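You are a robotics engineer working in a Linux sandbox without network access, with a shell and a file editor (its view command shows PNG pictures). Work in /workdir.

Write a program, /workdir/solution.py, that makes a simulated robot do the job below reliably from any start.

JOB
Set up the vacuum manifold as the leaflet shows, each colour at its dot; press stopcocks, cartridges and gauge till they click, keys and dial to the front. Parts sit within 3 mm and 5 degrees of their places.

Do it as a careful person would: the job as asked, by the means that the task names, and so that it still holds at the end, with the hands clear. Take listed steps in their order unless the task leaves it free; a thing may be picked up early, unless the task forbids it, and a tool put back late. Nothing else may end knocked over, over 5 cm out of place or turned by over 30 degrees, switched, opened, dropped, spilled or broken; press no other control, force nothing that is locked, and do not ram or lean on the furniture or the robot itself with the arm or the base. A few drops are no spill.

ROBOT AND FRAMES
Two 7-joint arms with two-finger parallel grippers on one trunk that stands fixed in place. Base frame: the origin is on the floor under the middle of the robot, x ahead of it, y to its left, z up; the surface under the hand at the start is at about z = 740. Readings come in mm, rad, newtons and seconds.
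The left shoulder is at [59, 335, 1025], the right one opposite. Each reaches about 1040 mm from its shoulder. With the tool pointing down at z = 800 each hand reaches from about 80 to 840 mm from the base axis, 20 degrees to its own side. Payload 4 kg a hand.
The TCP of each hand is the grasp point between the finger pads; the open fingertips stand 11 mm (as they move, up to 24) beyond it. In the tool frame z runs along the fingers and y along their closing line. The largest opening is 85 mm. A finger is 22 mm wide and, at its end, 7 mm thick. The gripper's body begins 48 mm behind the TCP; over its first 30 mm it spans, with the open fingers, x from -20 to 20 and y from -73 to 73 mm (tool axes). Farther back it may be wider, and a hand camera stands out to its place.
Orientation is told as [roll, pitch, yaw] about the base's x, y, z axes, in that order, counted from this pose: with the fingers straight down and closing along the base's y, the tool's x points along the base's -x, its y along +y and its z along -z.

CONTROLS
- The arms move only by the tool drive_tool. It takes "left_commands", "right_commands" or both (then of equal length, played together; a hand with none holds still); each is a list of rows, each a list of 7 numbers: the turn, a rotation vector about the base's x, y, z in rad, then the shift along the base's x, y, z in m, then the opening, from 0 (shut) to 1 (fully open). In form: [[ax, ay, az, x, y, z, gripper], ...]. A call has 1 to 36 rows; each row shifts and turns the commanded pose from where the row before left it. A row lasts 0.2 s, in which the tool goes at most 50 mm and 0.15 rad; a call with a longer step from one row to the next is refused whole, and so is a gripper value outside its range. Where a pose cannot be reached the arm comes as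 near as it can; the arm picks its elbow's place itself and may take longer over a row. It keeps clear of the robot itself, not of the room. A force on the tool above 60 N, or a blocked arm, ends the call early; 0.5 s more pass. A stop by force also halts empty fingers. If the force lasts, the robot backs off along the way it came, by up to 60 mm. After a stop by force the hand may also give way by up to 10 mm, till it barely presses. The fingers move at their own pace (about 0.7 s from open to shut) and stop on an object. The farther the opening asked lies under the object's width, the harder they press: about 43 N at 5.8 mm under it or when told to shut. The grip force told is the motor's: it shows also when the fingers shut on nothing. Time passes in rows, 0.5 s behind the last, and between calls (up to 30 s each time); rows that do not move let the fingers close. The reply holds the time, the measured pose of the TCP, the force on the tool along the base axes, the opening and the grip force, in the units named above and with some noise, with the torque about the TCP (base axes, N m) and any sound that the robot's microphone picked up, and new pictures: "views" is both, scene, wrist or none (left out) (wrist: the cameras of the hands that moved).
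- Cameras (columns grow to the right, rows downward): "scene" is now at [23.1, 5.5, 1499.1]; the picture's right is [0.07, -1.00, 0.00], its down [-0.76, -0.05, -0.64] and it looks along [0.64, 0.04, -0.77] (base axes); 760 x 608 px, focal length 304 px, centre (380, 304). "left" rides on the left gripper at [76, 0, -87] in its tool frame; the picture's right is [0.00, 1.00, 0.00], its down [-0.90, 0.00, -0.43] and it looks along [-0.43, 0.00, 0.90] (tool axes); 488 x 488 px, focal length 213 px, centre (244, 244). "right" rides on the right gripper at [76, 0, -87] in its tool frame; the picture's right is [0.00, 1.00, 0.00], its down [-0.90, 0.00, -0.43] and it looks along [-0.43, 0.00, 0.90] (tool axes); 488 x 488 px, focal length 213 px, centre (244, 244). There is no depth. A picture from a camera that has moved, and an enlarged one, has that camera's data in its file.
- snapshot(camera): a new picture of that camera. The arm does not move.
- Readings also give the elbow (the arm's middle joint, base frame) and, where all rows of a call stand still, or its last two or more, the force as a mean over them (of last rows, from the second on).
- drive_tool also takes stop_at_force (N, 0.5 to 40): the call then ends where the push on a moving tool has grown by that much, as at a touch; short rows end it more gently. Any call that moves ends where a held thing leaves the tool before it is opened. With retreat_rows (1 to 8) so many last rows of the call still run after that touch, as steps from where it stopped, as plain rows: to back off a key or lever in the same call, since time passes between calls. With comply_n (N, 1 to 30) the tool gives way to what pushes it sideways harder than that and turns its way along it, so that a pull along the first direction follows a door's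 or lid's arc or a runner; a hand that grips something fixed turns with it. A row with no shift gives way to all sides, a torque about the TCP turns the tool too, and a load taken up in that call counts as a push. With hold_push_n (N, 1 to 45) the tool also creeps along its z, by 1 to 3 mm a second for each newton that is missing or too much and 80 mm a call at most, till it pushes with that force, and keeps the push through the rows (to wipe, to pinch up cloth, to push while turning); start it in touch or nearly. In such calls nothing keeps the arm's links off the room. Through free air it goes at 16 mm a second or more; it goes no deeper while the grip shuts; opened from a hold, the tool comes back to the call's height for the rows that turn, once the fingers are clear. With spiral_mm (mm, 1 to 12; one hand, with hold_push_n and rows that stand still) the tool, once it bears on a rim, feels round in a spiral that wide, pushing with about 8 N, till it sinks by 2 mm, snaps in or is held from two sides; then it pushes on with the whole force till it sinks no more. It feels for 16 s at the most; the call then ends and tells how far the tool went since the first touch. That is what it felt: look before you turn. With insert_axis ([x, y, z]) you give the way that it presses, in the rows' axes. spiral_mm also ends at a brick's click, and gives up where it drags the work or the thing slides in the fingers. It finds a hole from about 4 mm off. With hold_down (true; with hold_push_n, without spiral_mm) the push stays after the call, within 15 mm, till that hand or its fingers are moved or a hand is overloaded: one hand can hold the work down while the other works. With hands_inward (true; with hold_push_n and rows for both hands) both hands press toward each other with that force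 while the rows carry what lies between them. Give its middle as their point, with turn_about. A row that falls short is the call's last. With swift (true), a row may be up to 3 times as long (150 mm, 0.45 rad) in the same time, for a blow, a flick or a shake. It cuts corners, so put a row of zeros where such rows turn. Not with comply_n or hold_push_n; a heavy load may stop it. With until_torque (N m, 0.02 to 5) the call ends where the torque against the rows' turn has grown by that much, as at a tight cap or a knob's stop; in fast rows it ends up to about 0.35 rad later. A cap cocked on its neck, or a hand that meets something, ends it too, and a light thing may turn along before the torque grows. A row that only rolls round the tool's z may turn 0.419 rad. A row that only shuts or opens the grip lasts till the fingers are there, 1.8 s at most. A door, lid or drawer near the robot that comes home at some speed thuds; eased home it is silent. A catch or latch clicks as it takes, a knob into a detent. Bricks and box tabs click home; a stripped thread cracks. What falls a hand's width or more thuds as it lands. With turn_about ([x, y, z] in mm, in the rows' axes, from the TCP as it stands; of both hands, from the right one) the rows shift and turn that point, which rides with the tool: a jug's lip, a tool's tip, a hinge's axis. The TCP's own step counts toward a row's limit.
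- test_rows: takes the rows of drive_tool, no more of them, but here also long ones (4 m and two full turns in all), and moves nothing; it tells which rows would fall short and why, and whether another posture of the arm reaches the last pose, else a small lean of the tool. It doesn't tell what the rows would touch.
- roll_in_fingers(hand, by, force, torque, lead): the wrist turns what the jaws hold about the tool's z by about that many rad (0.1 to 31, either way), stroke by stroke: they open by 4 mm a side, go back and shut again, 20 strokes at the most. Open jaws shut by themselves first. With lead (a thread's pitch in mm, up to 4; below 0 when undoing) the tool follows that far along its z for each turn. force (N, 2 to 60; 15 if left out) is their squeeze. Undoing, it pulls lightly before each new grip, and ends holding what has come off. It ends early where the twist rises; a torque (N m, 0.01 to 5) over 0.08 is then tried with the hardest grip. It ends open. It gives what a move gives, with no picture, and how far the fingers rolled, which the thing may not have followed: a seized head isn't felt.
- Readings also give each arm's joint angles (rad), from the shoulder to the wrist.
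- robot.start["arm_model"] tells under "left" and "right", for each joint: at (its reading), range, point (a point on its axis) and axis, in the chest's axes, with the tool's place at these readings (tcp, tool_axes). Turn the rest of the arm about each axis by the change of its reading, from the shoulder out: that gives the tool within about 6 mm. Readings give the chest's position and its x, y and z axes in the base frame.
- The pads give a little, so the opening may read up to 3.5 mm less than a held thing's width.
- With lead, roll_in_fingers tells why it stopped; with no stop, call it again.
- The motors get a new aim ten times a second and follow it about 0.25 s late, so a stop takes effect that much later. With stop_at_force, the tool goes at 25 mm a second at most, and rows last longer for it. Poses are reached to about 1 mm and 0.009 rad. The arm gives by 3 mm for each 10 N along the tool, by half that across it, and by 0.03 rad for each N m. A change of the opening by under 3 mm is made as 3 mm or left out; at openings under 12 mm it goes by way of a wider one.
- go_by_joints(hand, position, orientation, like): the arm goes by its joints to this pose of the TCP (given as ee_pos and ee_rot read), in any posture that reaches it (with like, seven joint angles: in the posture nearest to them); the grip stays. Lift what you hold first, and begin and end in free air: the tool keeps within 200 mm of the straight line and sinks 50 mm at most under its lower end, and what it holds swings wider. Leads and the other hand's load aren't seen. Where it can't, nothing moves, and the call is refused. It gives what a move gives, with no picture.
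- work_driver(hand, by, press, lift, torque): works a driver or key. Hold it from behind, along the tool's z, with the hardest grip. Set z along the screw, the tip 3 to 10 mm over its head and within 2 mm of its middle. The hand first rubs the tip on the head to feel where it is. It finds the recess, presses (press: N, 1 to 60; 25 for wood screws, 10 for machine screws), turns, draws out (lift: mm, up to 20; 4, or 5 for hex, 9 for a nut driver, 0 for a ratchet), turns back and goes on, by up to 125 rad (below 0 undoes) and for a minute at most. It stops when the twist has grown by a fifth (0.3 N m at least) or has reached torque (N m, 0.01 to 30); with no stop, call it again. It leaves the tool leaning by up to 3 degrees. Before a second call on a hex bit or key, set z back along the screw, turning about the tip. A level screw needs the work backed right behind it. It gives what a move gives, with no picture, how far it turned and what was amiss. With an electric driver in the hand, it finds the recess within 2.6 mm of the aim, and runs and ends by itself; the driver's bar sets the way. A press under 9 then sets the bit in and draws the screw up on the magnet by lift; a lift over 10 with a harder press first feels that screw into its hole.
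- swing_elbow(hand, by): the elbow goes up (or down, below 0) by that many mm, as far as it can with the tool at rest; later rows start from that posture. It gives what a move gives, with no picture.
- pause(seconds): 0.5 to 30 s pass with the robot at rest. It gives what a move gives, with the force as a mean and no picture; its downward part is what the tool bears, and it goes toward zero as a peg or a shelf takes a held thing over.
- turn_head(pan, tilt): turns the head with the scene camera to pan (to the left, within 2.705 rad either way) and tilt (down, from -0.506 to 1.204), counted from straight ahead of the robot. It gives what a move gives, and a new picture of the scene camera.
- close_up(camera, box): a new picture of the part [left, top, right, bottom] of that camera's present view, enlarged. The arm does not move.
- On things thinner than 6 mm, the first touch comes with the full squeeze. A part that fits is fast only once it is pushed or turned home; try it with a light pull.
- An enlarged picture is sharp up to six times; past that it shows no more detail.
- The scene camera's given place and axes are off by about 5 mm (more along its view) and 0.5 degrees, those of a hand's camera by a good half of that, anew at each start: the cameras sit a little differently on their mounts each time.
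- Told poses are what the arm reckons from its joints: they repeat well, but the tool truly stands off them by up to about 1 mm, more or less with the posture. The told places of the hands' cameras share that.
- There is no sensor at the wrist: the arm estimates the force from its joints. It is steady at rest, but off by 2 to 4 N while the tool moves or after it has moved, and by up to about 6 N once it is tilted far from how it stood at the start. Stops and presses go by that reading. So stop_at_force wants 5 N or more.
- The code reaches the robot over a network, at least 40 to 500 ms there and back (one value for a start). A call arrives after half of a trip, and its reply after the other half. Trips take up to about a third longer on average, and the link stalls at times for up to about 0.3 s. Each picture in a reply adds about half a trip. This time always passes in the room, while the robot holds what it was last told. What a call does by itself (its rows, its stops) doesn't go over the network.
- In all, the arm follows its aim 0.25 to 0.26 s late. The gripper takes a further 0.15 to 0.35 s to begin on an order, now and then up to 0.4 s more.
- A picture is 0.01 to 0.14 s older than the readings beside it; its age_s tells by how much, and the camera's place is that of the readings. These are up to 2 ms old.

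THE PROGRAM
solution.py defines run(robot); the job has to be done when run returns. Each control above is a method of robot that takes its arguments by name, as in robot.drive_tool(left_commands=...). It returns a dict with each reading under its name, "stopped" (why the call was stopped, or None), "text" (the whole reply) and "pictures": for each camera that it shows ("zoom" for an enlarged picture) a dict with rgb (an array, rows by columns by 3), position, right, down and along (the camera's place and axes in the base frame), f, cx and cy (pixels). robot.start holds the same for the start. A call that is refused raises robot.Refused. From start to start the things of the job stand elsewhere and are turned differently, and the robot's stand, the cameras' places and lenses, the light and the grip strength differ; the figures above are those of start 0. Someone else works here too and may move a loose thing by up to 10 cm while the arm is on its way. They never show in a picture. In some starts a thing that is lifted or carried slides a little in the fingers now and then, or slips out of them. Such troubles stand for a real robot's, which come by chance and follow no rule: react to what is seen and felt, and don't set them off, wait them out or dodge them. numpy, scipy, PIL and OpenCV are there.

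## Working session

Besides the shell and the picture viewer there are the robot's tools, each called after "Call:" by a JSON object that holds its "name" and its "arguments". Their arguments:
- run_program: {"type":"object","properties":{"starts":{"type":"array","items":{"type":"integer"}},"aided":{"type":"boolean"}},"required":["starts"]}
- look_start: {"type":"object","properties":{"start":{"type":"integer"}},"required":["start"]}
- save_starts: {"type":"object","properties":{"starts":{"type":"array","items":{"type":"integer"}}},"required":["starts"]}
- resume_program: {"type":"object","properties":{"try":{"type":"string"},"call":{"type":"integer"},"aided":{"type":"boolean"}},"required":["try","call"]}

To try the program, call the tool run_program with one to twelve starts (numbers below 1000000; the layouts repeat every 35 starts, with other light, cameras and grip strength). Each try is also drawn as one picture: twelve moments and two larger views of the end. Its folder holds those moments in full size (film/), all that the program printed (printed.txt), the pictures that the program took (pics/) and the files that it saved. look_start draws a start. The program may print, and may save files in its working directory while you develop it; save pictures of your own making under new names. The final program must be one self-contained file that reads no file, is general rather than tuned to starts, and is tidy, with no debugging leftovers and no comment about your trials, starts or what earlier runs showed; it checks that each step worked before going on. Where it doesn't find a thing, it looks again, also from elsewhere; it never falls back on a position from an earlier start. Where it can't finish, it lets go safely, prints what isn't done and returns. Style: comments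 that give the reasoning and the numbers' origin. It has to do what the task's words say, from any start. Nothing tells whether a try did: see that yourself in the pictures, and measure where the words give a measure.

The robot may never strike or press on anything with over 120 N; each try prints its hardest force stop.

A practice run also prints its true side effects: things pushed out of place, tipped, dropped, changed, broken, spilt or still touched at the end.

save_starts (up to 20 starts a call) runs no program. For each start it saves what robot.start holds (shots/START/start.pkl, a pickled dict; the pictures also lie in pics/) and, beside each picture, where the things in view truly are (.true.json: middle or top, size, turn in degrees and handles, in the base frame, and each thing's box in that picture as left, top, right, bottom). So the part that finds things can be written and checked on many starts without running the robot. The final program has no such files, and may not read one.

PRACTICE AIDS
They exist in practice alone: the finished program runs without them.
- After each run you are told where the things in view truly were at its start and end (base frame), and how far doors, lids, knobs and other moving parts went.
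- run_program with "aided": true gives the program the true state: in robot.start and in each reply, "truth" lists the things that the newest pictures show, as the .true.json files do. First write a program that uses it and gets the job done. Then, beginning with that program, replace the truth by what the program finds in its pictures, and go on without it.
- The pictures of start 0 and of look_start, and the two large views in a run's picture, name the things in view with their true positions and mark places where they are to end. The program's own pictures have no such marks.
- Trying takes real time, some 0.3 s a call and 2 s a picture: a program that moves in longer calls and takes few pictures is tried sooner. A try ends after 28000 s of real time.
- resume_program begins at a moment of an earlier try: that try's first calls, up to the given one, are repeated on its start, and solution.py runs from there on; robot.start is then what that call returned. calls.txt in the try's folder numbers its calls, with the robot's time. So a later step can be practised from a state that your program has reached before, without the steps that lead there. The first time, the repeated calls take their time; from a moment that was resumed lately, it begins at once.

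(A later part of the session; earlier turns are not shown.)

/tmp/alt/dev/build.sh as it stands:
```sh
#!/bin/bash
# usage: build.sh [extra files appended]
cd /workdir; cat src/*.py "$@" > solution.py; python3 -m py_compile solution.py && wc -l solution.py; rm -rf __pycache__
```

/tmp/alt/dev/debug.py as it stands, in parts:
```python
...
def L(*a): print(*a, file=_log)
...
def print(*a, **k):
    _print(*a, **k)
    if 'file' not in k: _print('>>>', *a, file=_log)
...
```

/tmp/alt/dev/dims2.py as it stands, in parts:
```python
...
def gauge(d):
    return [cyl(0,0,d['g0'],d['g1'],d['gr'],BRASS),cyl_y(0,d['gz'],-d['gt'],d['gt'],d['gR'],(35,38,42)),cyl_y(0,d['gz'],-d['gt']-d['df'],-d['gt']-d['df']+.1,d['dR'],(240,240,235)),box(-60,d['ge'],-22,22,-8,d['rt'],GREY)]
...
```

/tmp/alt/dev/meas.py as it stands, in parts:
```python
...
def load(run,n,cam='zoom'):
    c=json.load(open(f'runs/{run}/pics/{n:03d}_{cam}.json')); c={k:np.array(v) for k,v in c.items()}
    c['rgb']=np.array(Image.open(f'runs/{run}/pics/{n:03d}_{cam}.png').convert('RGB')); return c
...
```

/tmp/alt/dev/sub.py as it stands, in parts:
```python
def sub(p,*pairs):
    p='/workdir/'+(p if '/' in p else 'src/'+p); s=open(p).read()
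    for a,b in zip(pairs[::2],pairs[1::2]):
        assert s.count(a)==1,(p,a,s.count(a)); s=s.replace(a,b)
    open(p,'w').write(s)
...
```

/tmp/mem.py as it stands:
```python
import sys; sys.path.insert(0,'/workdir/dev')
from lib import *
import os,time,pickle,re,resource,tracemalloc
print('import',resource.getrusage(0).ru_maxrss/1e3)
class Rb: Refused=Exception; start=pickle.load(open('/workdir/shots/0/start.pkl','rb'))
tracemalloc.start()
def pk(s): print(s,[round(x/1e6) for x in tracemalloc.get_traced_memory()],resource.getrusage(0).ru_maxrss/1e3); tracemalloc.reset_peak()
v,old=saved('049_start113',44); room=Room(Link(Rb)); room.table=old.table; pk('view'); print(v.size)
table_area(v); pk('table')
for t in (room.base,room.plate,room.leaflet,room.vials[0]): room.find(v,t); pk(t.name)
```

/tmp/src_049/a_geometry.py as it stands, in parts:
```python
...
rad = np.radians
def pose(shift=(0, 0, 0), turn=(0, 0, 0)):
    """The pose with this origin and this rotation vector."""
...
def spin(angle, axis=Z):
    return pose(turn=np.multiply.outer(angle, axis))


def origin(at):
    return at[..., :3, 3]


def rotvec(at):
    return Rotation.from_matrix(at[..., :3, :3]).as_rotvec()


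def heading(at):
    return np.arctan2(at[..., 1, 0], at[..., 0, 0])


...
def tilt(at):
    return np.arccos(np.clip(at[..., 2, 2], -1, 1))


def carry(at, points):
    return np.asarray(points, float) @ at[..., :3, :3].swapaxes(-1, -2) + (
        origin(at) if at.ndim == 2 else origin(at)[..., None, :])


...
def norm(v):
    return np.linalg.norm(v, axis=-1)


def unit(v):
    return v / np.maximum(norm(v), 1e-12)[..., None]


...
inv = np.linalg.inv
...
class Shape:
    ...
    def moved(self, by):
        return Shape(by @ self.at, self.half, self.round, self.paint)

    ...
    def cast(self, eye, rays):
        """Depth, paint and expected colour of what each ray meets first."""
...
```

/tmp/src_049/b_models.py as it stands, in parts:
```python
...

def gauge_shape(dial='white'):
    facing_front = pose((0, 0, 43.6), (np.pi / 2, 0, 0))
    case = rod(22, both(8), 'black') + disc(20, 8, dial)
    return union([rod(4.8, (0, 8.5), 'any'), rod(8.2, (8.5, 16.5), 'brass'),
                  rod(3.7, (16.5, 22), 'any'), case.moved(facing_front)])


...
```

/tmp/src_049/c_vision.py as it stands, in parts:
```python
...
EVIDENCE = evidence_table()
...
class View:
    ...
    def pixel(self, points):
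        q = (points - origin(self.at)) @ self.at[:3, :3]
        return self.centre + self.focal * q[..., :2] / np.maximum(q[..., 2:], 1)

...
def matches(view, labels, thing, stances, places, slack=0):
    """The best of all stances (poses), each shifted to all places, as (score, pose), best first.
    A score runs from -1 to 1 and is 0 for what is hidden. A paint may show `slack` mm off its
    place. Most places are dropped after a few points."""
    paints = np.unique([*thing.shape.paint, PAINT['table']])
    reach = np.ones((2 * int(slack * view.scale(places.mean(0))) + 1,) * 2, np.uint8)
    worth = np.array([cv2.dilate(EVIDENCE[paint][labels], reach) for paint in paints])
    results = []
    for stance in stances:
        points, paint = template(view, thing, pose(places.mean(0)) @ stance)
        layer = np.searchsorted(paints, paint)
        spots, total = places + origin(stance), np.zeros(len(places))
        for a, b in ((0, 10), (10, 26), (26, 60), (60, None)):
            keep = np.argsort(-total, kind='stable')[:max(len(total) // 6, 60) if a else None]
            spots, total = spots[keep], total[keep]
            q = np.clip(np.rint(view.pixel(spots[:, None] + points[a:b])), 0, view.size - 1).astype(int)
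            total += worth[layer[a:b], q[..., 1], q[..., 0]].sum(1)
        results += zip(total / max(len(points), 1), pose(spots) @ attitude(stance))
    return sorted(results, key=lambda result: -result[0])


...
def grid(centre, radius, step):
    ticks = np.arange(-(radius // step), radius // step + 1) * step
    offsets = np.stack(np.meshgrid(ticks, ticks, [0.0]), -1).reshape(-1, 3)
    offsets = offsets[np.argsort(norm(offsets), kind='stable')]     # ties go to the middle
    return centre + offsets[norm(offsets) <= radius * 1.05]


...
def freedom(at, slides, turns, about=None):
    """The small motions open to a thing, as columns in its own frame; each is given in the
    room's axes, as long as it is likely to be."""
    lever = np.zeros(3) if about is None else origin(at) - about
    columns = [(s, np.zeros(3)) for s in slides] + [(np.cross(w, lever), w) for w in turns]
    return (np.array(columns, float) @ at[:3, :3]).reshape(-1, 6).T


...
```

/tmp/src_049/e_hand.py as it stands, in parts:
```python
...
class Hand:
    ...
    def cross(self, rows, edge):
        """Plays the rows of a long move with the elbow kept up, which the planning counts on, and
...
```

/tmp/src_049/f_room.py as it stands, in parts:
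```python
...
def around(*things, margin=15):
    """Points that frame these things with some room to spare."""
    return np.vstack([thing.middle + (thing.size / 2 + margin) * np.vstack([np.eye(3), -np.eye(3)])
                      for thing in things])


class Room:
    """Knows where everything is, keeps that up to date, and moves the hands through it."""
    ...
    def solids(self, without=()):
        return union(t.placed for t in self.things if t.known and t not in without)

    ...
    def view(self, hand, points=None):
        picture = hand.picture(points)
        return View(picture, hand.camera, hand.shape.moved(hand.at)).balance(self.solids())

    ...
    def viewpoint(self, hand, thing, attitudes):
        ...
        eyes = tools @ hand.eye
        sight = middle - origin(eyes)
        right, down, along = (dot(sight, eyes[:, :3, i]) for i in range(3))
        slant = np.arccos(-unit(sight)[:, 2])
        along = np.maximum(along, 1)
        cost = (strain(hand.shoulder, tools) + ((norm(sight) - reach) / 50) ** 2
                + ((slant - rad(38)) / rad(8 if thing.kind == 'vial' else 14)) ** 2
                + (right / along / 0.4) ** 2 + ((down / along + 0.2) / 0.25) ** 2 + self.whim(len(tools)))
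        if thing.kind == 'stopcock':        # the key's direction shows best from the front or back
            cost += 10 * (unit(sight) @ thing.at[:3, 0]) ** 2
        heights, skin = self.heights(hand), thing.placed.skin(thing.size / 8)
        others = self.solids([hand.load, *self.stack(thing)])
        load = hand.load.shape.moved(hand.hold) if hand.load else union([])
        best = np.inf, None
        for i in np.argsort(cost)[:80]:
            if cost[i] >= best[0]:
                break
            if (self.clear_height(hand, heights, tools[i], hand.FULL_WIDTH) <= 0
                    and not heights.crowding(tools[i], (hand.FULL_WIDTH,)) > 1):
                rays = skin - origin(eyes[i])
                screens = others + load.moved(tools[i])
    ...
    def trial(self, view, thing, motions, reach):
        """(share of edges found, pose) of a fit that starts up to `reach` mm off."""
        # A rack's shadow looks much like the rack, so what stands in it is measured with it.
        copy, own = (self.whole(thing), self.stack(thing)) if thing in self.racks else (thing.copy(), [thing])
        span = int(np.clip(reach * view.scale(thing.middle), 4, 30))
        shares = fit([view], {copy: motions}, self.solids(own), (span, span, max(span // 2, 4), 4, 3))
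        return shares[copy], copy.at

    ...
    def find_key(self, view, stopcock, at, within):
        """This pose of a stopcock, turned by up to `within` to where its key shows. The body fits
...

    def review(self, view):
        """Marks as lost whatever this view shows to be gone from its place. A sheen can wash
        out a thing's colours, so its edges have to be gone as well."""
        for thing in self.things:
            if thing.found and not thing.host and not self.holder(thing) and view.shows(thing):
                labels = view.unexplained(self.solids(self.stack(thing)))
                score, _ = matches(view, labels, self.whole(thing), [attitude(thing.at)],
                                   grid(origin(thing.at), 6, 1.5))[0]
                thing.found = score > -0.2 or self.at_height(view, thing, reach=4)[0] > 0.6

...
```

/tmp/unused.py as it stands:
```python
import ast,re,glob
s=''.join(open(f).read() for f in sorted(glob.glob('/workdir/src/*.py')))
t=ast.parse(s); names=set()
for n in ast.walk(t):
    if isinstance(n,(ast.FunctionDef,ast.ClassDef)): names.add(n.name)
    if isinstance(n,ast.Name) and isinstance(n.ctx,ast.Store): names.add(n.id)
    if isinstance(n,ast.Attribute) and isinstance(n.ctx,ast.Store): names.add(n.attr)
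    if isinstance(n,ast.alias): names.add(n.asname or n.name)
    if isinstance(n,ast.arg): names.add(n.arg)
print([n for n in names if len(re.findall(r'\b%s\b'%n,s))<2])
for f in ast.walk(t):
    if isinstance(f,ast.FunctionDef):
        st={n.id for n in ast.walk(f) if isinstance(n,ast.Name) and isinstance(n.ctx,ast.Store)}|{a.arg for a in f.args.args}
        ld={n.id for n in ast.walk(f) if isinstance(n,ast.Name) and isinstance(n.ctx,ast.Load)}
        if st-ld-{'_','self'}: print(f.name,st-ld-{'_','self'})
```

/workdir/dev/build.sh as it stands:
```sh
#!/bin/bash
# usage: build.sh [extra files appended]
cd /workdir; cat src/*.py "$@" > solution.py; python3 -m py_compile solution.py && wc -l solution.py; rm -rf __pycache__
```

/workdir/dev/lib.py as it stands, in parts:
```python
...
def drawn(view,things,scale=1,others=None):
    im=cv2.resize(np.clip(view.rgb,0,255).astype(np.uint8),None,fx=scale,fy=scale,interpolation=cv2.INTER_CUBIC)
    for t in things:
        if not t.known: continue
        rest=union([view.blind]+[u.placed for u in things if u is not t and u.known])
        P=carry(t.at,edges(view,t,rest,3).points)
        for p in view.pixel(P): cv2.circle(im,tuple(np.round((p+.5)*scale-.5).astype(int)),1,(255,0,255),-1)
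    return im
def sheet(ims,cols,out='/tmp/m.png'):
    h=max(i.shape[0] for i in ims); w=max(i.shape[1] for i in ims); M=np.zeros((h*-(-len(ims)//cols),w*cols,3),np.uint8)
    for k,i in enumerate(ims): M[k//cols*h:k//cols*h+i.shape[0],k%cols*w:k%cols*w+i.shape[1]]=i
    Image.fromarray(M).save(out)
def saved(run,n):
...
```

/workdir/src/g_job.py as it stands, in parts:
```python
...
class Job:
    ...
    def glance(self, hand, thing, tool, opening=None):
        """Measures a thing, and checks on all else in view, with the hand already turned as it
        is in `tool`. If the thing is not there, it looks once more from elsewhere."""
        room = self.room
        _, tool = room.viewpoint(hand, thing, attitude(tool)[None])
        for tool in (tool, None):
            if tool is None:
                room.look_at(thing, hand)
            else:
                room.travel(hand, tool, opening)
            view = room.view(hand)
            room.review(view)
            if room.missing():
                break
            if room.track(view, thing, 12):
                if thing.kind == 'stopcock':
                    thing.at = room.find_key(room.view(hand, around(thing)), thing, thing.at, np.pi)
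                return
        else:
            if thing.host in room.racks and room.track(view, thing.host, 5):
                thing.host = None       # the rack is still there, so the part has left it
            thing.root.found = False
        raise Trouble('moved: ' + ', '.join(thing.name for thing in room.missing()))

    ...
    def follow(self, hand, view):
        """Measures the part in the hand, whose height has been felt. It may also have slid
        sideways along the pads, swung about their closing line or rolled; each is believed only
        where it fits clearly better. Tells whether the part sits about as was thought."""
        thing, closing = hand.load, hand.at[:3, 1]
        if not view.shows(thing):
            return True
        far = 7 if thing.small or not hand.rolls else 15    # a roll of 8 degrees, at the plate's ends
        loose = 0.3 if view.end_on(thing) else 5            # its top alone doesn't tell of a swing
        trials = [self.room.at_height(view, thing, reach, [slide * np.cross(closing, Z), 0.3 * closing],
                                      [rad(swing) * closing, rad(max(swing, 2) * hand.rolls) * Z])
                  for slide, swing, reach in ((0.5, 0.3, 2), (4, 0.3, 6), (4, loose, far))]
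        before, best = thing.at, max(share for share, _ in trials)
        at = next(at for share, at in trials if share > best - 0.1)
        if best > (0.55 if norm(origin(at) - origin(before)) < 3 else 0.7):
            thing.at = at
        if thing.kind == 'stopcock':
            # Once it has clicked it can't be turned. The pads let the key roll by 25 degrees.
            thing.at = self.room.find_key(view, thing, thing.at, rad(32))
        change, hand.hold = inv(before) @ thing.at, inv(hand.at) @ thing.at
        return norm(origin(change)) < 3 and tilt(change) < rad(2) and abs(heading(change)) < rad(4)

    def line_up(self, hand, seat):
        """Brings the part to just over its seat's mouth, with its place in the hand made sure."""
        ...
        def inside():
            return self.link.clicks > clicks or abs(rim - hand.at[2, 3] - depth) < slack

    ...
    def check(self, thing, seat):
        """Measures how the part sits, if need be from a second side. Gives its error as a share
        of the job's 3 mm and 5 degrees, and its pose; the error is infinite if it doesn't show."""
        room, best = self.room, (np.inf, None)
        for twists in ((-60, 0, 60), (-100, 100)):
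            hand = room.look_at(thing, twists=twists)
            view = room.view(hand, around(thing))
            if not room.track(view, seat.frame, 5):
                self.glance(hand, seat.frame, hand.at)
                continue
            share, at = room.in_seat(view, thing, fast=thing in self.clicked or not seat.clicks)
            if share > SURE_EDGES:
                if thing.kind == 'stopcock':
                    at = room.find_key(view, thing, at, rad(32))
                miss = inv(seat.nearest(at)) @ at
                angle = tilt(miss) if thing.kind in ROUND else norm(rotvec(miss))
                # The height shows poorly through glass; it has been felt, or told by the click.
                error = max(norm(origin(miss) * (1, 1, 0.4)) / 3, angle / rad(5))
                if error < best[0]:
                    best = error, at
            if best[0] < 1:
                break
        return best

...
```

```bash
cd /workdir; cp -r src /tmp/src_049b; cat > /tmp/dial.py <<'E'
import sys; sys.path.insert(0,'/workdir/dev')
from lib import *
import pickle,re,os
out=[]
for d in sorted(sum((glob.glob(f'/workdir/runs/{r}*') for r in sys.argv[1:]),[])):
    n=0
    for f in sorted(glob.glob(d+'/ov/*.pkl')):
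        st=pickle.load(open(f,'rb')); at,h=st['things'][5]
        if at is None or at[2,3]<1: continue
        p=st['picture']; eye=np.array(p['position']); c=carry(at,43.6*Z)
        s=unit(c-eye)
        if norm(c-eye)>260 or abs(s@at[:3,1])<0.3 or s@np.array(p['along'])<0.7: continue
        back=s@at[:3,1]<0
        if n>=4 and not back: continue
        v,room=saved(os.path.basename(d),int(os.path.basename(f)[:3]))
        g=room.gauge
        if not g.known: continue
        facing=at@spin(np.pi*back)
        pts=carry(facing@pose((0,-8,43.6),(np.pi/2,0,0)),grid(0*Z,16,2)); q=v.pixel(pts); rays=pts-origin(v.at)
        ok=v.inside(q)&((room.solids([g])+v.blind).cast(origin(v.at),unit(rays))[0]>norm(rays))
        if ok.mean()<0.3: continue
        q=q[ok].astype(int); n+=not back
        out.append((back,round(float(np.median(v.rgb[q[:,1],q[:,0],1]))),os.path.basename(d),os.path.basename(f)[:3],round(abs(s@at[:3,1]),2)))
for b in (0,1):
    r=sorted(x[1:] for x in out if x[0]==b); print('back' if b else 'front',len(r),np.percentile([x[0] for x in r],[0,5,50,95,100])); print(r[:6]); print(r[-8:])
E
timeout 400 python3 /tmp/dial.py 047 048 049 &
cat > /tmp/sw.py <<'E'
import sys; sys.path.insert(0,'/workdir/dev')
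from lib import *
import time
ims=[]
for run,n,name,side in (('049_start123',432,'gauge',1),('049_start123',451,'gauge',1),('049_start123',457,'gauge',1),('047_start48',396,'gauge',None),('044_start43',521,None,None),('047_start73',716,None,None),('045_start41',522,None,None),('048_start83',381,None,None)):
    v,room=saved(run,n); t0=time.time()
    t,tool=min(((t,T) for t in room.things if t.found and not t.host and t.small and t.at[2,3]>750 for T in room.tools),key=lambda p:norm(p[0].middle-origin(p[1])))
    closing=tool[:3,1]; home=t.at; res=[]
    for a,dz in itertools.product(rad(np.arange(-60,61,10)),(0,6)):
        t.at=pose(origin(tool)+dz*Z)@spin(a,closing)@pose(-origin(tool))@home
        s,at=room.trial(v,t,freedom(t.at,[4*np.cross(closing,Z),4*Z,0.3*closing],[rad(8)*closing],about=t.middle),8)
        res.append((s,np.degrees(a),dz,at))
    res.sort(key=lambda r:-r[0])
    print(run,n,t.name,f'{time.time()-t0:.1f}s',[(round(float(s),2),int(a),dz,round(float(np.degrees(rotvec(at@inv(home))@closing))),(origin(at)-origin(home)).round().tolist()) for s,a,dz,at in res[:4]])
    t.at=res[0][3]; ims.append(drawn(v,[t]))
sheet([cv2.resize(i,(488,488)) for i in ims],4)
E
python3 /tmp/sw.py; wait
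```

```text
049_start123 432 gauge 3.1s [(0.56, 20, 0, 22, [0.0, -21.0, -1.0]), (0.51, 10, 0, 12, [0.0, -13.0, -3.0]), (0.49, 29, 0, 32, [0.0, -28.0, 2.0]), (0.46, -59, 6, -56, [-0.0, 58.0, 49.0])]
049_start123 451 gauge 2.4s [(0.65, 29, 0, 28, [0.0, -28.0, 2.0]), (0.64, 20, 0, 26, [0.0, -25.0, -0.0]), (0.56, 10, 0, 12, [0.0, -16.0, -2.0]), (0.45, 40, 0, 39, [-0.0, -37.0, 8.0])]
049_start123 457 gauge 2.7s [(0.47, 0, 6, 27, [0.0, -31.0, 16.0]), (0.38, -59, 6, -55, [-0.0, 51.0, 45.0]), (0.32, 20, 6, 37, [0.0, -32.0, 11.0]), (0.32, 29, 6, 35, [0.0, -33.0, 11.0])]
047_start48 396 gauge 0.9s [(0.48, 10, 6, 2, [-1.0, 0.0, -1.0]), (0.45, 0, 6, 2, [-1.0, -0.0, -1.0]), (0.45, -10, 6, 1, [-2.0, -1.0, -1.0]), (0.42, 0, 0, 2, [-2.0, -0.0, -1.0])]
044_start43 521 black cartridge 1.3s [(0.62, 0, 0, 1, [0.0, -2.0, 3.0]), (0.61, 10, 6, 1, [0.0, -2.0, 3.0]), (0.61, 0, 6, 1, [0.0, -2.0, 3.0]), (0.34, 20, 6, 11, [5.0, -11.0, 2.0])]
047_start73 716 yellow cartridge 2.6s [(0.51, 20, 6, 7, [-2.0, 9.0, 3.0]), (0.48, 10, 6, 0, [-0.0, 2.0, 2.0]), (0.47, 20, 0, 8, [-2.0, 9.0, 3.0]), (0.46, 10, 0, 2, [-2.0, 9.0, 5.0])]
045_start41 522 blue cartridge 3.0s [(0.59, 0, 0, 0, [-1.0, 12.0, 5.0]), (0.58, -10, 0, 1, [-1.0, 12.0, 5.0]), (0.55, 0, 6, 0, [-1.0, 12.0, 5.0]), (0.47, 20, 6, 9, [-1.0, 10.0, 2.0])]
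048_start83 381 blue stopcock 1.0s [(0.54, -29, 0, -44, [3.0, -17.0, 14.0]), (0.48, -10, 0, -7, [1.0, -3.0, 1.0]), (0.41, 10, 6, 3, [-0.0, 1.0, 1.0]), (0.41, -40, 0, -45, [2.0, -18.0, 12.0])]Traceback (most recent call last):
  File "/tmp/dial.py", line 15, in <module>
    v,room=saved(os.path.basename(d),int(os.path.basename(f)[:3]))
           ~~~~~^^^^^^^^^^^^^^^^^^^^^^^^^^^^^^^^^^^^^^^^^^^^^^^^^^
  File "/workdir/dev/lib.py", line 24, in saved
    d=pickle.load(open(sorted(glob.glob(f'/workdir/runs/{run}*/ov/{n:03d}.pkl'),key=len)[0],'rb'))
                       ~~~~~~~~~~~~~~~~~~~~~~~~~~~~~~~~~~~~~~~~~~~~~~~~~~~~~~~~~~~~~~~~~^^^
IndexError: list index out of range
```

View /tmp/m.png

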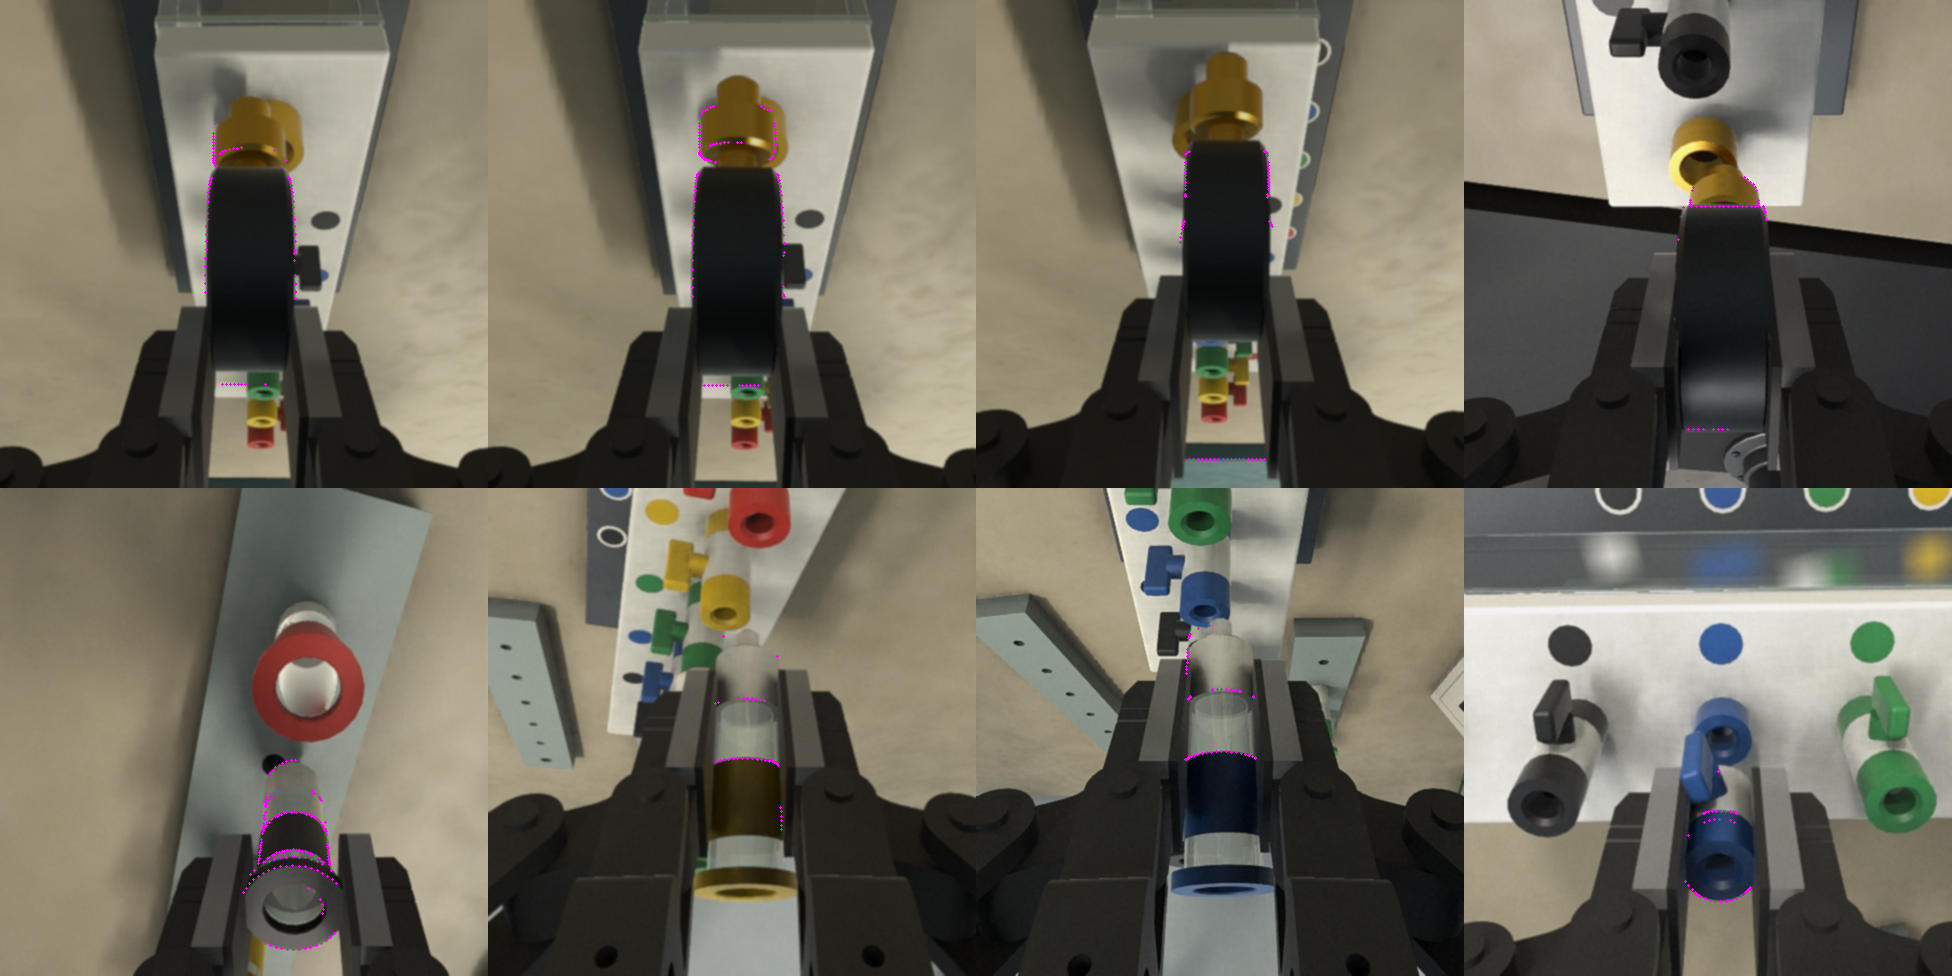

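```bash
cd /workdir; sed -i "s/int(os.path.basename(f)\[:3\])/int(os.path.basename(f)[:-4])/; s/os.path.basename(f)\[:3\]/os.path.basename(f)[:-4]/" /tmp/dial.py; (timeout 400 python3 /tmp/dial.py 047 048 049 > /tmp/d1.txt 2>&1 &) ; timeout 400 python3 /tmp/dial.py 044 045 046; sleep 5; cat /tmp/d1.txt; grep -n "^RGB\|^PAINT" -A8 src/a_geometry.py | head -30
```

```text
front 84 [108.  122.  177.5 214.1 239. ]
[(108, '044_start49', '361', np.float64(0.38)), (114, '046_start48', '472', np.float64(0.39)), (114, '046_start51', '322', np.float64(0.38)), (119, '045_start35', '345', np.float64(0.6)), (122, '044_start49', '360', np.float64(0.38)), (122, '046_start50', '644', np.float64(0.43))]
[(209, '045_start45', '456', np.float64(0.48)), (209, '045_start46', '459', np.float64(0.53)), (209, '046_start48', '596', np.float64(0.49)), (215, '044_start9', '548', np.float64(0.36)), (216, '045_start40', '443', np.float64(0.49)), (217, '045_start45', '477', np.float64(0.53)), (221, '044_start45', '551', np.float64(0.52)), (239, '045_start41', '501', np.float64(0.35))]
back 103 [11.  16.  40.  62.5 74. ]
[(11, '044_start49', '520', np.float64(0.54)), (11, '044_start49', '524', np.float64(0.57)), (13, '046_start84', '547', np.float64(0.32)), (14, '044_start43', '620', np.float64(0.32)), (14, '045_start43', '570', np.float64(0.32)), (16, '044_start37', '488', np.float64(0.35))]
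[(57, '045_start42', '573', np.float64(0.34)), (58, '046_start77', '622', np.float64(0.38)), (63, '045_start42', '603', np.float64(0.33)), (63, '046_start77', '509', np.float64(0.33)), (65, '044_start37', '650', np.float64(0.37)), (69, '044_start7', '778', np.float64(0.37)), (69, '045_start7', '733', np.float64(0.37)), (74, '046_start50', '681', np.float64(0.32))]
front 79 [ 48.  117.9 172.  237.2 259. ]
[(48, '049_start123', '581', np.float64(0.48)), (55, '049_start123', '762', np.float64(0.41)), (63, '049_start123', '624', np.float64(0.31)), (117, '049_start106', '567', np.float64(0.45)), (118, '049_start106', '547', np.float64(0.45)), (119, '048_start86', '346', np.float64(0.38))]
[(215, '047_start79', '460', np.float64(0.53)), (218, '048_start80', '510', np.float64(0.53)), (225, '047_start48', '457', np.float64(0.48)), (237, '047_start48', '428', np.float64(0.3)), (239, '048_start83', '447', np.float64(0.43)), (245, '048_start83', '478', np.float64(0.49)), (250, '048_start83', '492', np.float64(0.49)), (259, '048_start83', '531', np.float64(0.38))]
back 92 [ 14.   28.   38.   61.8 133. ]
[(14, '047_start72', '493', np.float64(0.35)), (18, '048_start86', '484', np.float64(0.32)), (18, '049_start112', '522', np.float64(0.31)), (22, '048_start83', '511', np.float64(0.32)), (28, '047_start70', '360', np.float64(0.36)), (28, '048_start85', '352', np.float64(0.38))]
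[(60, '048_start74', '526', np.float64(0.31)), (60, '048_start86', '520', np.float64(0.37)), (60, '049_start106', '551', np.float64(0.38)), (64, '049_start112', '732', np.float64(0.37)), (68, '047_start72', '684', np.float64(0.37)), (72, '047_start50', '573', np.float64(0.32)), (75, '048_start85', '553', np.float64(0.32)), (133, '049_start123', '768', np.float64(0.39))]
95:PAINTS = {
96-    'table': (150, 140, 115), 'red': (180, 45, 40), 'yellow': (195, 155, 25),
97-    'green': (50, 125, 70), 'blue': (45, 80, 150), 'black': (38, 38, 38),
98-    'white': (205, 203, 195), 'slate': (62, 66, 72), 'grey': (120, 132, 130),
99-    'glass': (120, 142, 146), 'frost': (135, 138, 128), 'brass': (150, 110, 25),
100-    'hole': (70, 70, 68), 'hand': (45, 44, 42), 'any': (128, 128, 128)}
101:PAINT = {name: i for i, name in enumerate(PAINTS)}
102:RGB = np.array(list(PAINTS.values()), float)
103-
104-
105-class Shape:
106-    """A union of boxes and cylinders (along their own z), each with a paint."""
107-
108-    def __init__(self, at, half, round_, paint):
109-        self.at, self.half, self.round, self.paint = at, half, round_, paint
110-
```

```bash
cd /workdir; cat > /tmp/ed.py <<'E'
exec(open('/workdir/dev/sub.py').read())
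sub('b_models.py', """def gauge_shape(dial='white'):
    facing_front = pose((0, 0, 43.6), (np.pi / 2, 0, 0))
    case""", """GAUGE_CASE = pose((0, 0, 43.6), (np.pi / 2, 0, 0))      # with its z out of the dial


def gauge_shape(dial='white'):
    case""", "case.moved(facing_front)", "case.moved(GAUGE_CASE)")
sub('c_vision.py', """    worth = np.array([cv2.dilate(EVIDENCE[paint][labels], reach) for paint in paints])
""", """    tenths = np.uint8(np.rint(10 * EVIDENCE + 10))      # as bytes, since the head's view is large
    worth = np.array([cv2.dilate(tenths[paint][labels], reach) for paint in paints])
""", "total += worth[layer[a:b], q[..., 1], q[..., 0]].sum(1)", "total += (worth[layer[a:b], q[..., 1], q[..., 0]] / 10 - 1).sum(1)")
sub('f_room.py', """        if thing.kind == 'stopcock':        # the key's direction shows best from the front or back
            cost += 10 * (unit(sight) @ thing.at[:3, 0]) ** 2
""", """        if thing.kind == 'stopcock':        # the key's direction shows best from the front or back
            cost += 10 * (unit(sight) @ thing.at[:3, 0]) ** 2
        if thing is self.gauge:             # only its faces tell its front from its back
            cost += 10 * (abs(unit(sight) @ thing.at[:3, 1]) < 0.4)
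""", """    def review(self, view):""", '''    def find_dial(self, view, at):
        """This pose of the gauge, turned about if the face that shows is the other one. The dial's
        brightness is over 105 even in shade, and the back's under 80 even with a sheen."""
        eye, screens = origin(view.at), self.solids([self.gauge]) + view.blind
        back = (eye - origin(at)) @ at[:3, 1] > 0
        face = carry(at @ spin(np.pi * back) @ GAUGE_CASE, grid(8 * Z, 16, 2))
        q, rays = view.pixel(face).astype(int), unit(face - eye)
        shown = (view.inside(q) & (screens.cast(eye, rays)[0] > norm(face - eye))
                 & (abs(rays @ at[:3, 1]) > 0.25))
        if shown.mean() < 0.3:
            return at
        light = np.median(view.rgb[q[shown, 1], q[shown, 0], 1])
        return at @ spin(np.pi * (light > 100 if back else light < 80))

    def review(self, view):''')
sub('g_job.py', """                    thing.at = room.find_key(room.view(hand, around(thing)), thing, thing.at, np.pi)
                return
""", """                    thing.at = room.find_key(room.view(hand, around(thing)), thing, thing.at, np.pi)
                if thing is room.gauge:
                    thing.at = room.find_dial(view, thing.at)
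                return
""", """                    at = room.find_key(view, thing, at, rad(32))
                miss""", """                    at = room.find_key(view, thing, at, rad(32))
                if thing is room.gauge:
                    at = room.find_dial(view, at)
                miss""", """        change, hand.hold = inv(before) @ thing.at, inv(hand.at) @ thing.at
        return norm(origin(change)) < 3 and tilt(change) < rad(2) and abs(heading(change)) < rad(4)
""", """        change, hand.hold = inv(before) @ thing.at, inv(hand.at) @ thing.at
        same = norm(origin(change)) < 3 and tilt(change) < rad(2) and abs(heading(change)) < rad(4)
        return same and best > 0.4      # with fewer edges it has moved out of the fits' reach
""")
E
python3 /tmp/ed.py; awk 'length>110' src/*.py; python3 /tmp/mem.py
cat >> dev/debug.py <<'E'
_find_dial = Room.find_dial
def _fd(self, view, at):
    r = _find_dial(self, view, at)
    L('   dial', 'FLIPPED' if abs(heading(inv(at) @ r)) > 1 else 'same', 'shown' if r is not at else 'NOT SHOWN', f'{unit(origin(at) + 43 * at[:3, 2] - origin(view.at)) @ at[:3, 1]:.2f}')
    return r
Room.find_dial = _fd
E
cat > /tmp/td.py <<'E'
import sys; sys.path.insert(0,'/workdir/dev')
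from lib import *
for n in (418,497,521,527,555,581,762,768):
    v,room=saved('049_start123',n); at=room.gauge.at
    if n==521: at=saved('049_start123',527)[1].gauge.at
    r=room.find_dial(v,at); print(n, r is not at, abs(heading(inv(at)@r))>1)
E
python3 /tmp/td.py; python3 dev/tall.py 049_start123 048_start74; dev/build.sh dev/debug.py
```

```text
import 97.636
view [84, 218] 320.888
[2280 1216]
table [84, 91] 320.916
base [84, 145] 323.672
plate [84, 143] 323.8
leaflet [84, 150] 323.8
red vial [84, 191] 324.696
418 False False
497 True False
521 False False
527 True True
555 False False
581 True True
762 True True
768 True True
048_start74 20s worst 0.2 chamber 
049_start123 21s worst 0.6 chamber 
2349 solution.py
```

Call:
{"name": "run_program", "arguments": {"starts": [113,123], "aided": true}}

```text
start 113: the program ran to its end; ended at 1061 s after 582 calls; force stops 0; side effects: none; picture: runs/050_start113/film.png
truly, at the start (base frame, mm): manifold base middle [454.0, 195.0, 759.0], turned 169.0 degrees; red catch vial middle [730.0, 115.0, 766.0], turned 107.0 degrees; yellow catch vial middle [702.0, 152.0, 766.0], turned 110.0 degrees; green catch vial middle [692.0, 290.0, 766.0], turned 169.0 degrees; blue catch vial middle [677.0, 18.0, 766.0], turned -108.0 degrees; black catch vial middle [713.0, -33.0, 766.0], turned -150.0 degrees; glass chamber middle [441.0, 464.0, 775.0], turned -53.0 degrees; manifold top plate middle [687.0, 599.0, 754.0], turned 123.0 degrees; red luer stopcock middle [411.0, -62.0, 765.0], turned -80.0 degrees; red silica cartridge middle [571.0, -139.0, 780.0], turned -75.0 degrees; yellow luer stopcock middle [426.0, -145.0, 765.0], turned -80.0 degrees; yellow silica cartridge middle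 [549.0, -57.0, 780.0], turned -75.0 degrees; green luer stopcock middle [403.0, -21.0, 765.0], turned -80.0 degrees; green silica cartridge middle [538.0, -17.0, 780.0], turned -75.0 degrees; blue luer stopcock middle [434.0, -186.0, 765.0], turned -80.0 degrees; blue silica cartridge middle [528.0, 24.0, 780.0], turned -75.0 degrees
truly, at the end (base frame, mm): manifold base middle [454.0, 195.0, 759.0], turned 169.0 degrees; glass chamber middle [464.0, 192.0, 789.0], turned -11.0 degrees; manifold top plate middle [464.0, 192.0, 833.0], turned 169.0 degrees; red luer stopcock middle [552.0, 180.0, 854.0], turned 169.0 degrees; red silica cartridge middle [551.0, 175.0, 894.0], turned -115.0 degrees; yellow luer stopcock middle [518.0, 186.0, 854.0], turned 170.0 degrees; yellow silica cartridge middle [517.0, 181.0, 894.0], turned -116.0 degrees; green luer stopcock middle [485.0, 193.0, 854.0], turned 168.0 degrees; green silica cartridge middle [484.0, 188.0, 894.0], turned -152.0 degrees; blue luer stopcock middle [451.0, 199.0, 854.0], turned 170.0 degrees; blue silica cartridge middle [451.0, 194.0, 894.0], turned -101.0 degrees; black luer stopcock middle [418.0, 206.0, 854.0], turned 169.0 degrees; black silica cartridge middle [417.0, 201.0, 895.0], turned 108.0 degrees; vacuum gauge middle [376.0, 209.0, 871.0], turned 169.0 degrees; stopcock block middle [426.0, -117.0, 748.0], turned -80.0 degrees; cartridge block middle [549.0, -57.0, 748.0], turned -75.0 degrees
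the plate is not where it was
moved: plate
the manifold is set up

start 123: the program ran to its end; ended at 1279 s after 675 calls; force stops 0; side effects: none; picture: runs/050_start123/film.png
truly, at the start (base frame, mm): manifold base middle [654.0, 181.0, 759.0], turned -89.0 degrees; red catch vial middle [619.0, 374.0, 766.0], turned -45.0 degrees; yellow catch vial middle [635.0, 427.0, 766.0], turned -5.0 degrees; green catch vial middle [479.0, -7.0, 766.0], turned 91.0 degrees; blue catch vial middle [559.0, 148.0, 766.0], turned -43.0 degrees; black catch vial middle [859.0, 89.0, 766.0], turned -136.0 degrees; glass chamber middle [563.0, 526.0, 775.0], turned 91.0 degrees; manifold top plate middle [791.0, 501.0, 754.0], turned -81.0 degrees; red luer stopcock middle [613.0, -72.0, 765.0], turned -86.0 degrees; red silica cartridge middle [750.0, -222.0, 780.0], turned -88.0 degrees; yellow luer stopcock middle [619.0, -156.0, 765.0], turned -86.0 degrees; yellow silica cartridge middle [748.0, -138.0, 780.0], turned -88.0 degrees; green luer stopcock middle [611.0, -30.0, 765.0], turned -86.0 degrees; green silica cartridge middle [747.0, -96.0, 780.0], turned -88.0 degrees; blue luer stopcock middle [621.0, -198.0, 765.0], turned -86.0 degrees; blue silica cartridge middle [746.0, -54.0, 780.0], turned -88.0 degrees
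truly, at the end (base frame, mm): manifold base middle [654.0, 181.0, 759.0], turned -89.0 degrees; glass chamber middle [654.0, 191.0, 789.0], turned -89.0 degrees; manifold top plate middle [653.0, 192.0, 833.0], turned -89.0 degrees; red luer stopcock middle [647.0, 279.0, 854.0], turned -89.0 degrees; red silica cartridge middle [652.0, 280.0, 894.0], turned -89.0 degrees; yellow luer stopcock middle [647.0, 245.0, 854.0], turned -89.0 degrees; yellow silica cartridge middle [653.0, 246.0, 895.0], turned -92.0 degrees; green luer stopcock middle [648.0, 212.0, 854.0], turned -90.0 degrees; green silica cartridge middle [653.0, 212.0, 894.0], turned -120.0 degrees; blue luer stopcock middle [648.0, 177.0, 854.0], turned -89.0 degrees; blue silica cartridge middle [653.0, 178.0, 894.0], turned -104.0 degrees; black luer stopcock middle [648.0, 143.0, 854.0], turned -90.0 degrees; black silica cartridge middle [654.0, 144.0, 894.0], turned -174.0 degrees; vacuum gauge middle [654.0, 102.0, 871.0], turned -89.0 degrees; stopcock block middle [622.0, -130.0, 748.0], turned -87.0 degrees
the yellow stopcock does not go to its place held like this
the manifold is set up
```

```bash
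cd /workdir; grep -H "   dial\|>>>" runs/050_start*/log.txt; python3 /tmp/unused.py
```

```text
runs/050_start113/log.txt:>>> the plate is not where it was
runs/050_start113/log.txt:>>> moved: plate
runs/050_start113/log.txt:   dial same shown -0.39
runs/050_start113/log.txt:   dial same shown -0.61
runs/050_start113/log.txt:>>> the manifold is set up
runs/050_start123/log.txt:>>> the yellow stopcock does not go to its place held like this
runs/050_start123/log.txt:   dial same shown -0.41
runs/050_start123/log.txt:   dial same shown 0.49
runs/050_start123/log.txt:>>> the manifold is set up
['__getitem__', '__add__', '__call__', 'run']
```

```bash
cd /workdir; grep -n -B22 -A22 ">>> the plate is not" runs/050_start113/log.txt | cut -c1-170; dev/build.sh; python3 -c "import ast;ast.parse(open('solution.py').read())"; sed -n 1,40p solution.py; grep -n -i "start\b\|trial\b\|runs\b\|debug\|truth\|open(" solution.py | cut -c1-150
```

```text
421-184 t370 l drive 4 [ 0.   0.  38.1] at [465.1, 193.5, 857.9] F [-1.3, -1.2, -1.2] w 66.2 0.1
422-== check chamber cpu72
423-185 t374 l drive 14 [ 48.6 -49.7  71.1] at [513.8, 144.3, 928.2] F [0.3, -2.1, -1.0] w 66.2 0.0 q [0.571, 0.726, 0.368, 1.241, -0.222, 1.475, -0.916]
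424-186 close_up {'camera': 'left', 'box': [111, 90, 297, 276]}
425-   fit base q0.74 d [ 0.6  0.1 -0. ] [0.  0.  0.5] at [464.2 193.9 740. ] 169.4 | err [0.4 0.7 0.5] yaw 0.4 tilt 0/0
426-   search base 21 0.47 [463.7 193.8 740. ]
427-   fit base q0.77 d [ 0.5  0.1 -0. ] [0.  0.  0.5] at [464.2 193.9 740. ] 169.4 | err [0.3 0.8 0.5] yaw 0.4 tilt 0/0
428-   fit chamber q0.82 d [ 0.3 -0.3  1.3] [-0.7 -0.2 -0.4] at [464.5 193.6 755.3] 169.0 | err [1.4 1.1 1.3] yaw -180.0 tilt 1/0
429-   check 0.22
430-== install plate cpu73
431-== pick plate cpu73
432-== plan plate cpu73
433-   plan left cost 0.7 width (58, 66) spot (0, 0, 6.8) lean 0 direct
434-187 t381 l drive 29 [125.2 406.6 -34.1] at [639.4, 550.4, 893.9] F [0.7, -3.0, 1.2] w 66.2 0.1 q [-0.374, 0.859, -0.023, 1.019, 0.019, 1.258, 1.339]
435-188 snapshot {'camera': 'left'}
436-   fit plate q0.94 d [-2.4 -1.5 -0. ] [ 0.   0.  -0.4] at [686.6 599.4 740. ] 123.1 | err [-0.4  0.4  0. ] yaw 0.1 tilt 0/0
437-== plan plate cpu74
438-   plan left cost 0.7 width (58, 66) spot (0, 0, 6.8) lean 0 direct
439-189 t384 l drive 8 [  47.2   49.  -105.1] at [686.2, 599.6, 787.9] F [-1.8, -1.4, 1.3] w 66.2 0.2
440-190 close_up {'camera': 'left', 'box': [0, 0, 488, 488]}
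441-   fit plate q0.09 d [ 0.5  7.2 -0. ] [ 0.   0.  -2.9] at [687.1 606.6 740. ] 120.3 | err [ -9.9 -54.4   0. ] yaw -2.7 tilt 0/0
442-   search plate 29 -0.39 [693.6 603.4 740. ]
443:>>> the plate is not where it was
444-== pick plate cpu74
445-== plan plate cpu74
446-   plan left cost 0.7 width (58, 66) spot (0, 0, 6.8) lean 0 direct
447-191 t387 l drive 8 [-49.6 -50.2 106.1] at [636.6, 548.9, 894.0] F [-0.9, -1.1, 0.6] w 66.2 0.1
448-192 snapshot {'camera': 'left'}
449-   fit plate q0.06 d [2.2 1.6 0. ] [ 0.   0.  -1.8] at [688.8 601.  740. ] 121.3 | err [ -8.2 -60.    0. ] yaw -1.7 tilt 0/0
450->>> moved: plate
451-== survey cpu75
452-193 t392 l drive 21 [-256.6   11.1  106. ] at [379.9, 559.6, 999.3] F [-0.3, -0.9, 0.0] w 66.2 0.1 q [-0.351, 0.246, 0.349, 1.74, -0.094, 1.164, 0.11]
453-194 close_up {'camera': 'scene', 'box': [95, 170, 285, 322]}
454-195 close_up {'camera': 'scene', 'box': [285, 170, 475, 322]}
455-196 close_up {'camera': 'scene', 'box': [475, 170, 665, 322]}
456-197 close_up {'camera': 'scene', 'box': [95, 322, 285, 474]}
457-198 close_up {'camera': 'scene', 'box': [285, 322, 475, 474]}
458-199 close_up {'camera': 'scene', 'box': [475, 322, 665, 474]}
459-   search plate 24715 0.68 [699.  664.5 740. ]
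460-   fit plate q0.98 d [-0.2 -0.5  0.4] [0.  0.  0.5] at [698.8 664.  740.4] 123.5 | err [1.8 3.  0.4] yaw 0.5 tilt 0/0
461-== pick plate cpu79
462-== plan plate cpu79
463-   plan left cost 4.3 width (13, 21) spot (13.799999999999997, 0, 18.8) lean 15 direct
464-200 t401 l drive 13 [ 269.     4.4 -145.3] at [649.0, 564.5, 855.0] F [1.2, -2.9, 1.5] w 21.1 0.0 q [-0.354, 0.773, 0.126, 1.375, -0.258, 0.768, 0.541]
465-201 snapshot {'camera': 'left'}
2247 solution.py
"""Sets up the vacuum manifold: vials, chamber, plate, stopcocks, gauge and cartridges.

Every thing is modelled by boxes and cylinders. The head's camera finds the things by their
colours, and a hand's camera measures each by its edges just before it is taken or something is
put into it. A part's height in the fingers is felt on the rim of its seat, and its click is
listened for. Each part is measured again in its place; whatever goes wrong on the way raises
Trouble, and the part is tried anew from wherever that has left it.
"""
import itertools
from collections import namedtuple
from contextlib import contextmanager
from functools import lru_cache

import cv2
import numpy as np
from scipy.ndimage import maximum_filter, minimum_filter
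from scipy.optimize import linear_sum_assignment
from scipy.spatial.transform import Rotation

# ------------------------------------------------------------------ geometry
# Lengths are in mm; a pose is a 4 x 4 matrix, or a stack of them.

X, Y, Z = np.eye(3)
rad = np.radians


def pose(shift=(0, 0, 0), turn=(0, 0, 0)):
    """The pose with this origin and this rotation vector."""
    shift, turn = np.broadcast_arrays(np.asarray(shift, float), np.asarray(turn, float))
    out = np.zeros(shift.shape[:-1] + (4, 4))
    rotation = Rotation.from_rotvec(turn.reshape(-1, 3).copy()).as_matrix()
    out[..., :3, :3] = rotation.reshape(shift.shape + (3,))
    out[..., :3, 3] = shift
    out[..., 3, 3] = 1
    return out


def spin(angle, axis=Z):
    return pose(turn=np.multiply.outer(angle, axis))

141:        start = (eye - origin(self.at))[:, None] @ axes
143:        a, b = (-self.half[:, None] - start) / way, (self.half[:, None] - start) / way
145:        s, w = start[self.round, :, :2], way[self.round, :, :2]
642:    A score runs from -1 to 1 and is 0 for what is hidden. A paint may show `slack` mm off its
818:def between(shoulder, start, end):
821:    ends = np.array([start, end])
828:    count = 2 + int(max(norm(origin(end) - origin(start)) / 35, abs(np.diff(values[:, 3]))[0] / 0.1,
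829:                        norm(rotvec(inv(start) @ end)) / 0.1))
908:    """A fallen part's frame turned so that x runs to its top and y is level; for the gauge, as
1010:def best_plan(hand, heights, start, goals, options, penalty=0):
1011:    """The cheapest grasp and goal to take a part from `start` (None if it is in the hand).
1015:    if start is not None:
1016:        total += strain(hand.shoulder, start @ tools)
1022:        for at in (start, goals[g]):
1054:        self.robot, self.readings, self.clicks = robot, dict(robot.start), 0
1440:    def trial(self, view, thing, motions, reach):
1449:        """A trial of something whose height is known. Seen from the side, the last millimetre of
1453:        share, at = self.trial(view, thing, freedom(thing.at, [*slides, play], turns), reach)
1457:        """A trial of a part that has been put in. Unless it is `fast`, a push fit may stand up to
1464:            trials.append(self.trial(view, thing, loose, reach=4))
1466:        return next(trial for trial in trials if trial[0] > best - 0.08)    # ties go to the plainer start
1762:    def choose(self, thing, seats, penalty=0, anew=False, start=None):
1764:        or else `anew` from a stopover, which is at `start` if that is known."""
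1769:            start = start if anew else thing.at
1770:            options = grasps(thing, np.eye(4) if start is None else start)
1776:        return min((best_plan(hand, room.heights(hand, [thing]), start, goals, options, penalty)
1824:            extra = self.choose(thing, seats, anew=True, start=stop.at).cost - onward[plan.goal]
1917:                start = pose(centre - (((centre - skin) @ way).max() + gap) * way)
1919:                costs = tight + strain(hand.shoulder, start @ tips)
1921:                    options += [(cost, hand, heights, beside, start @ tip, (gap + 15) * way)
```

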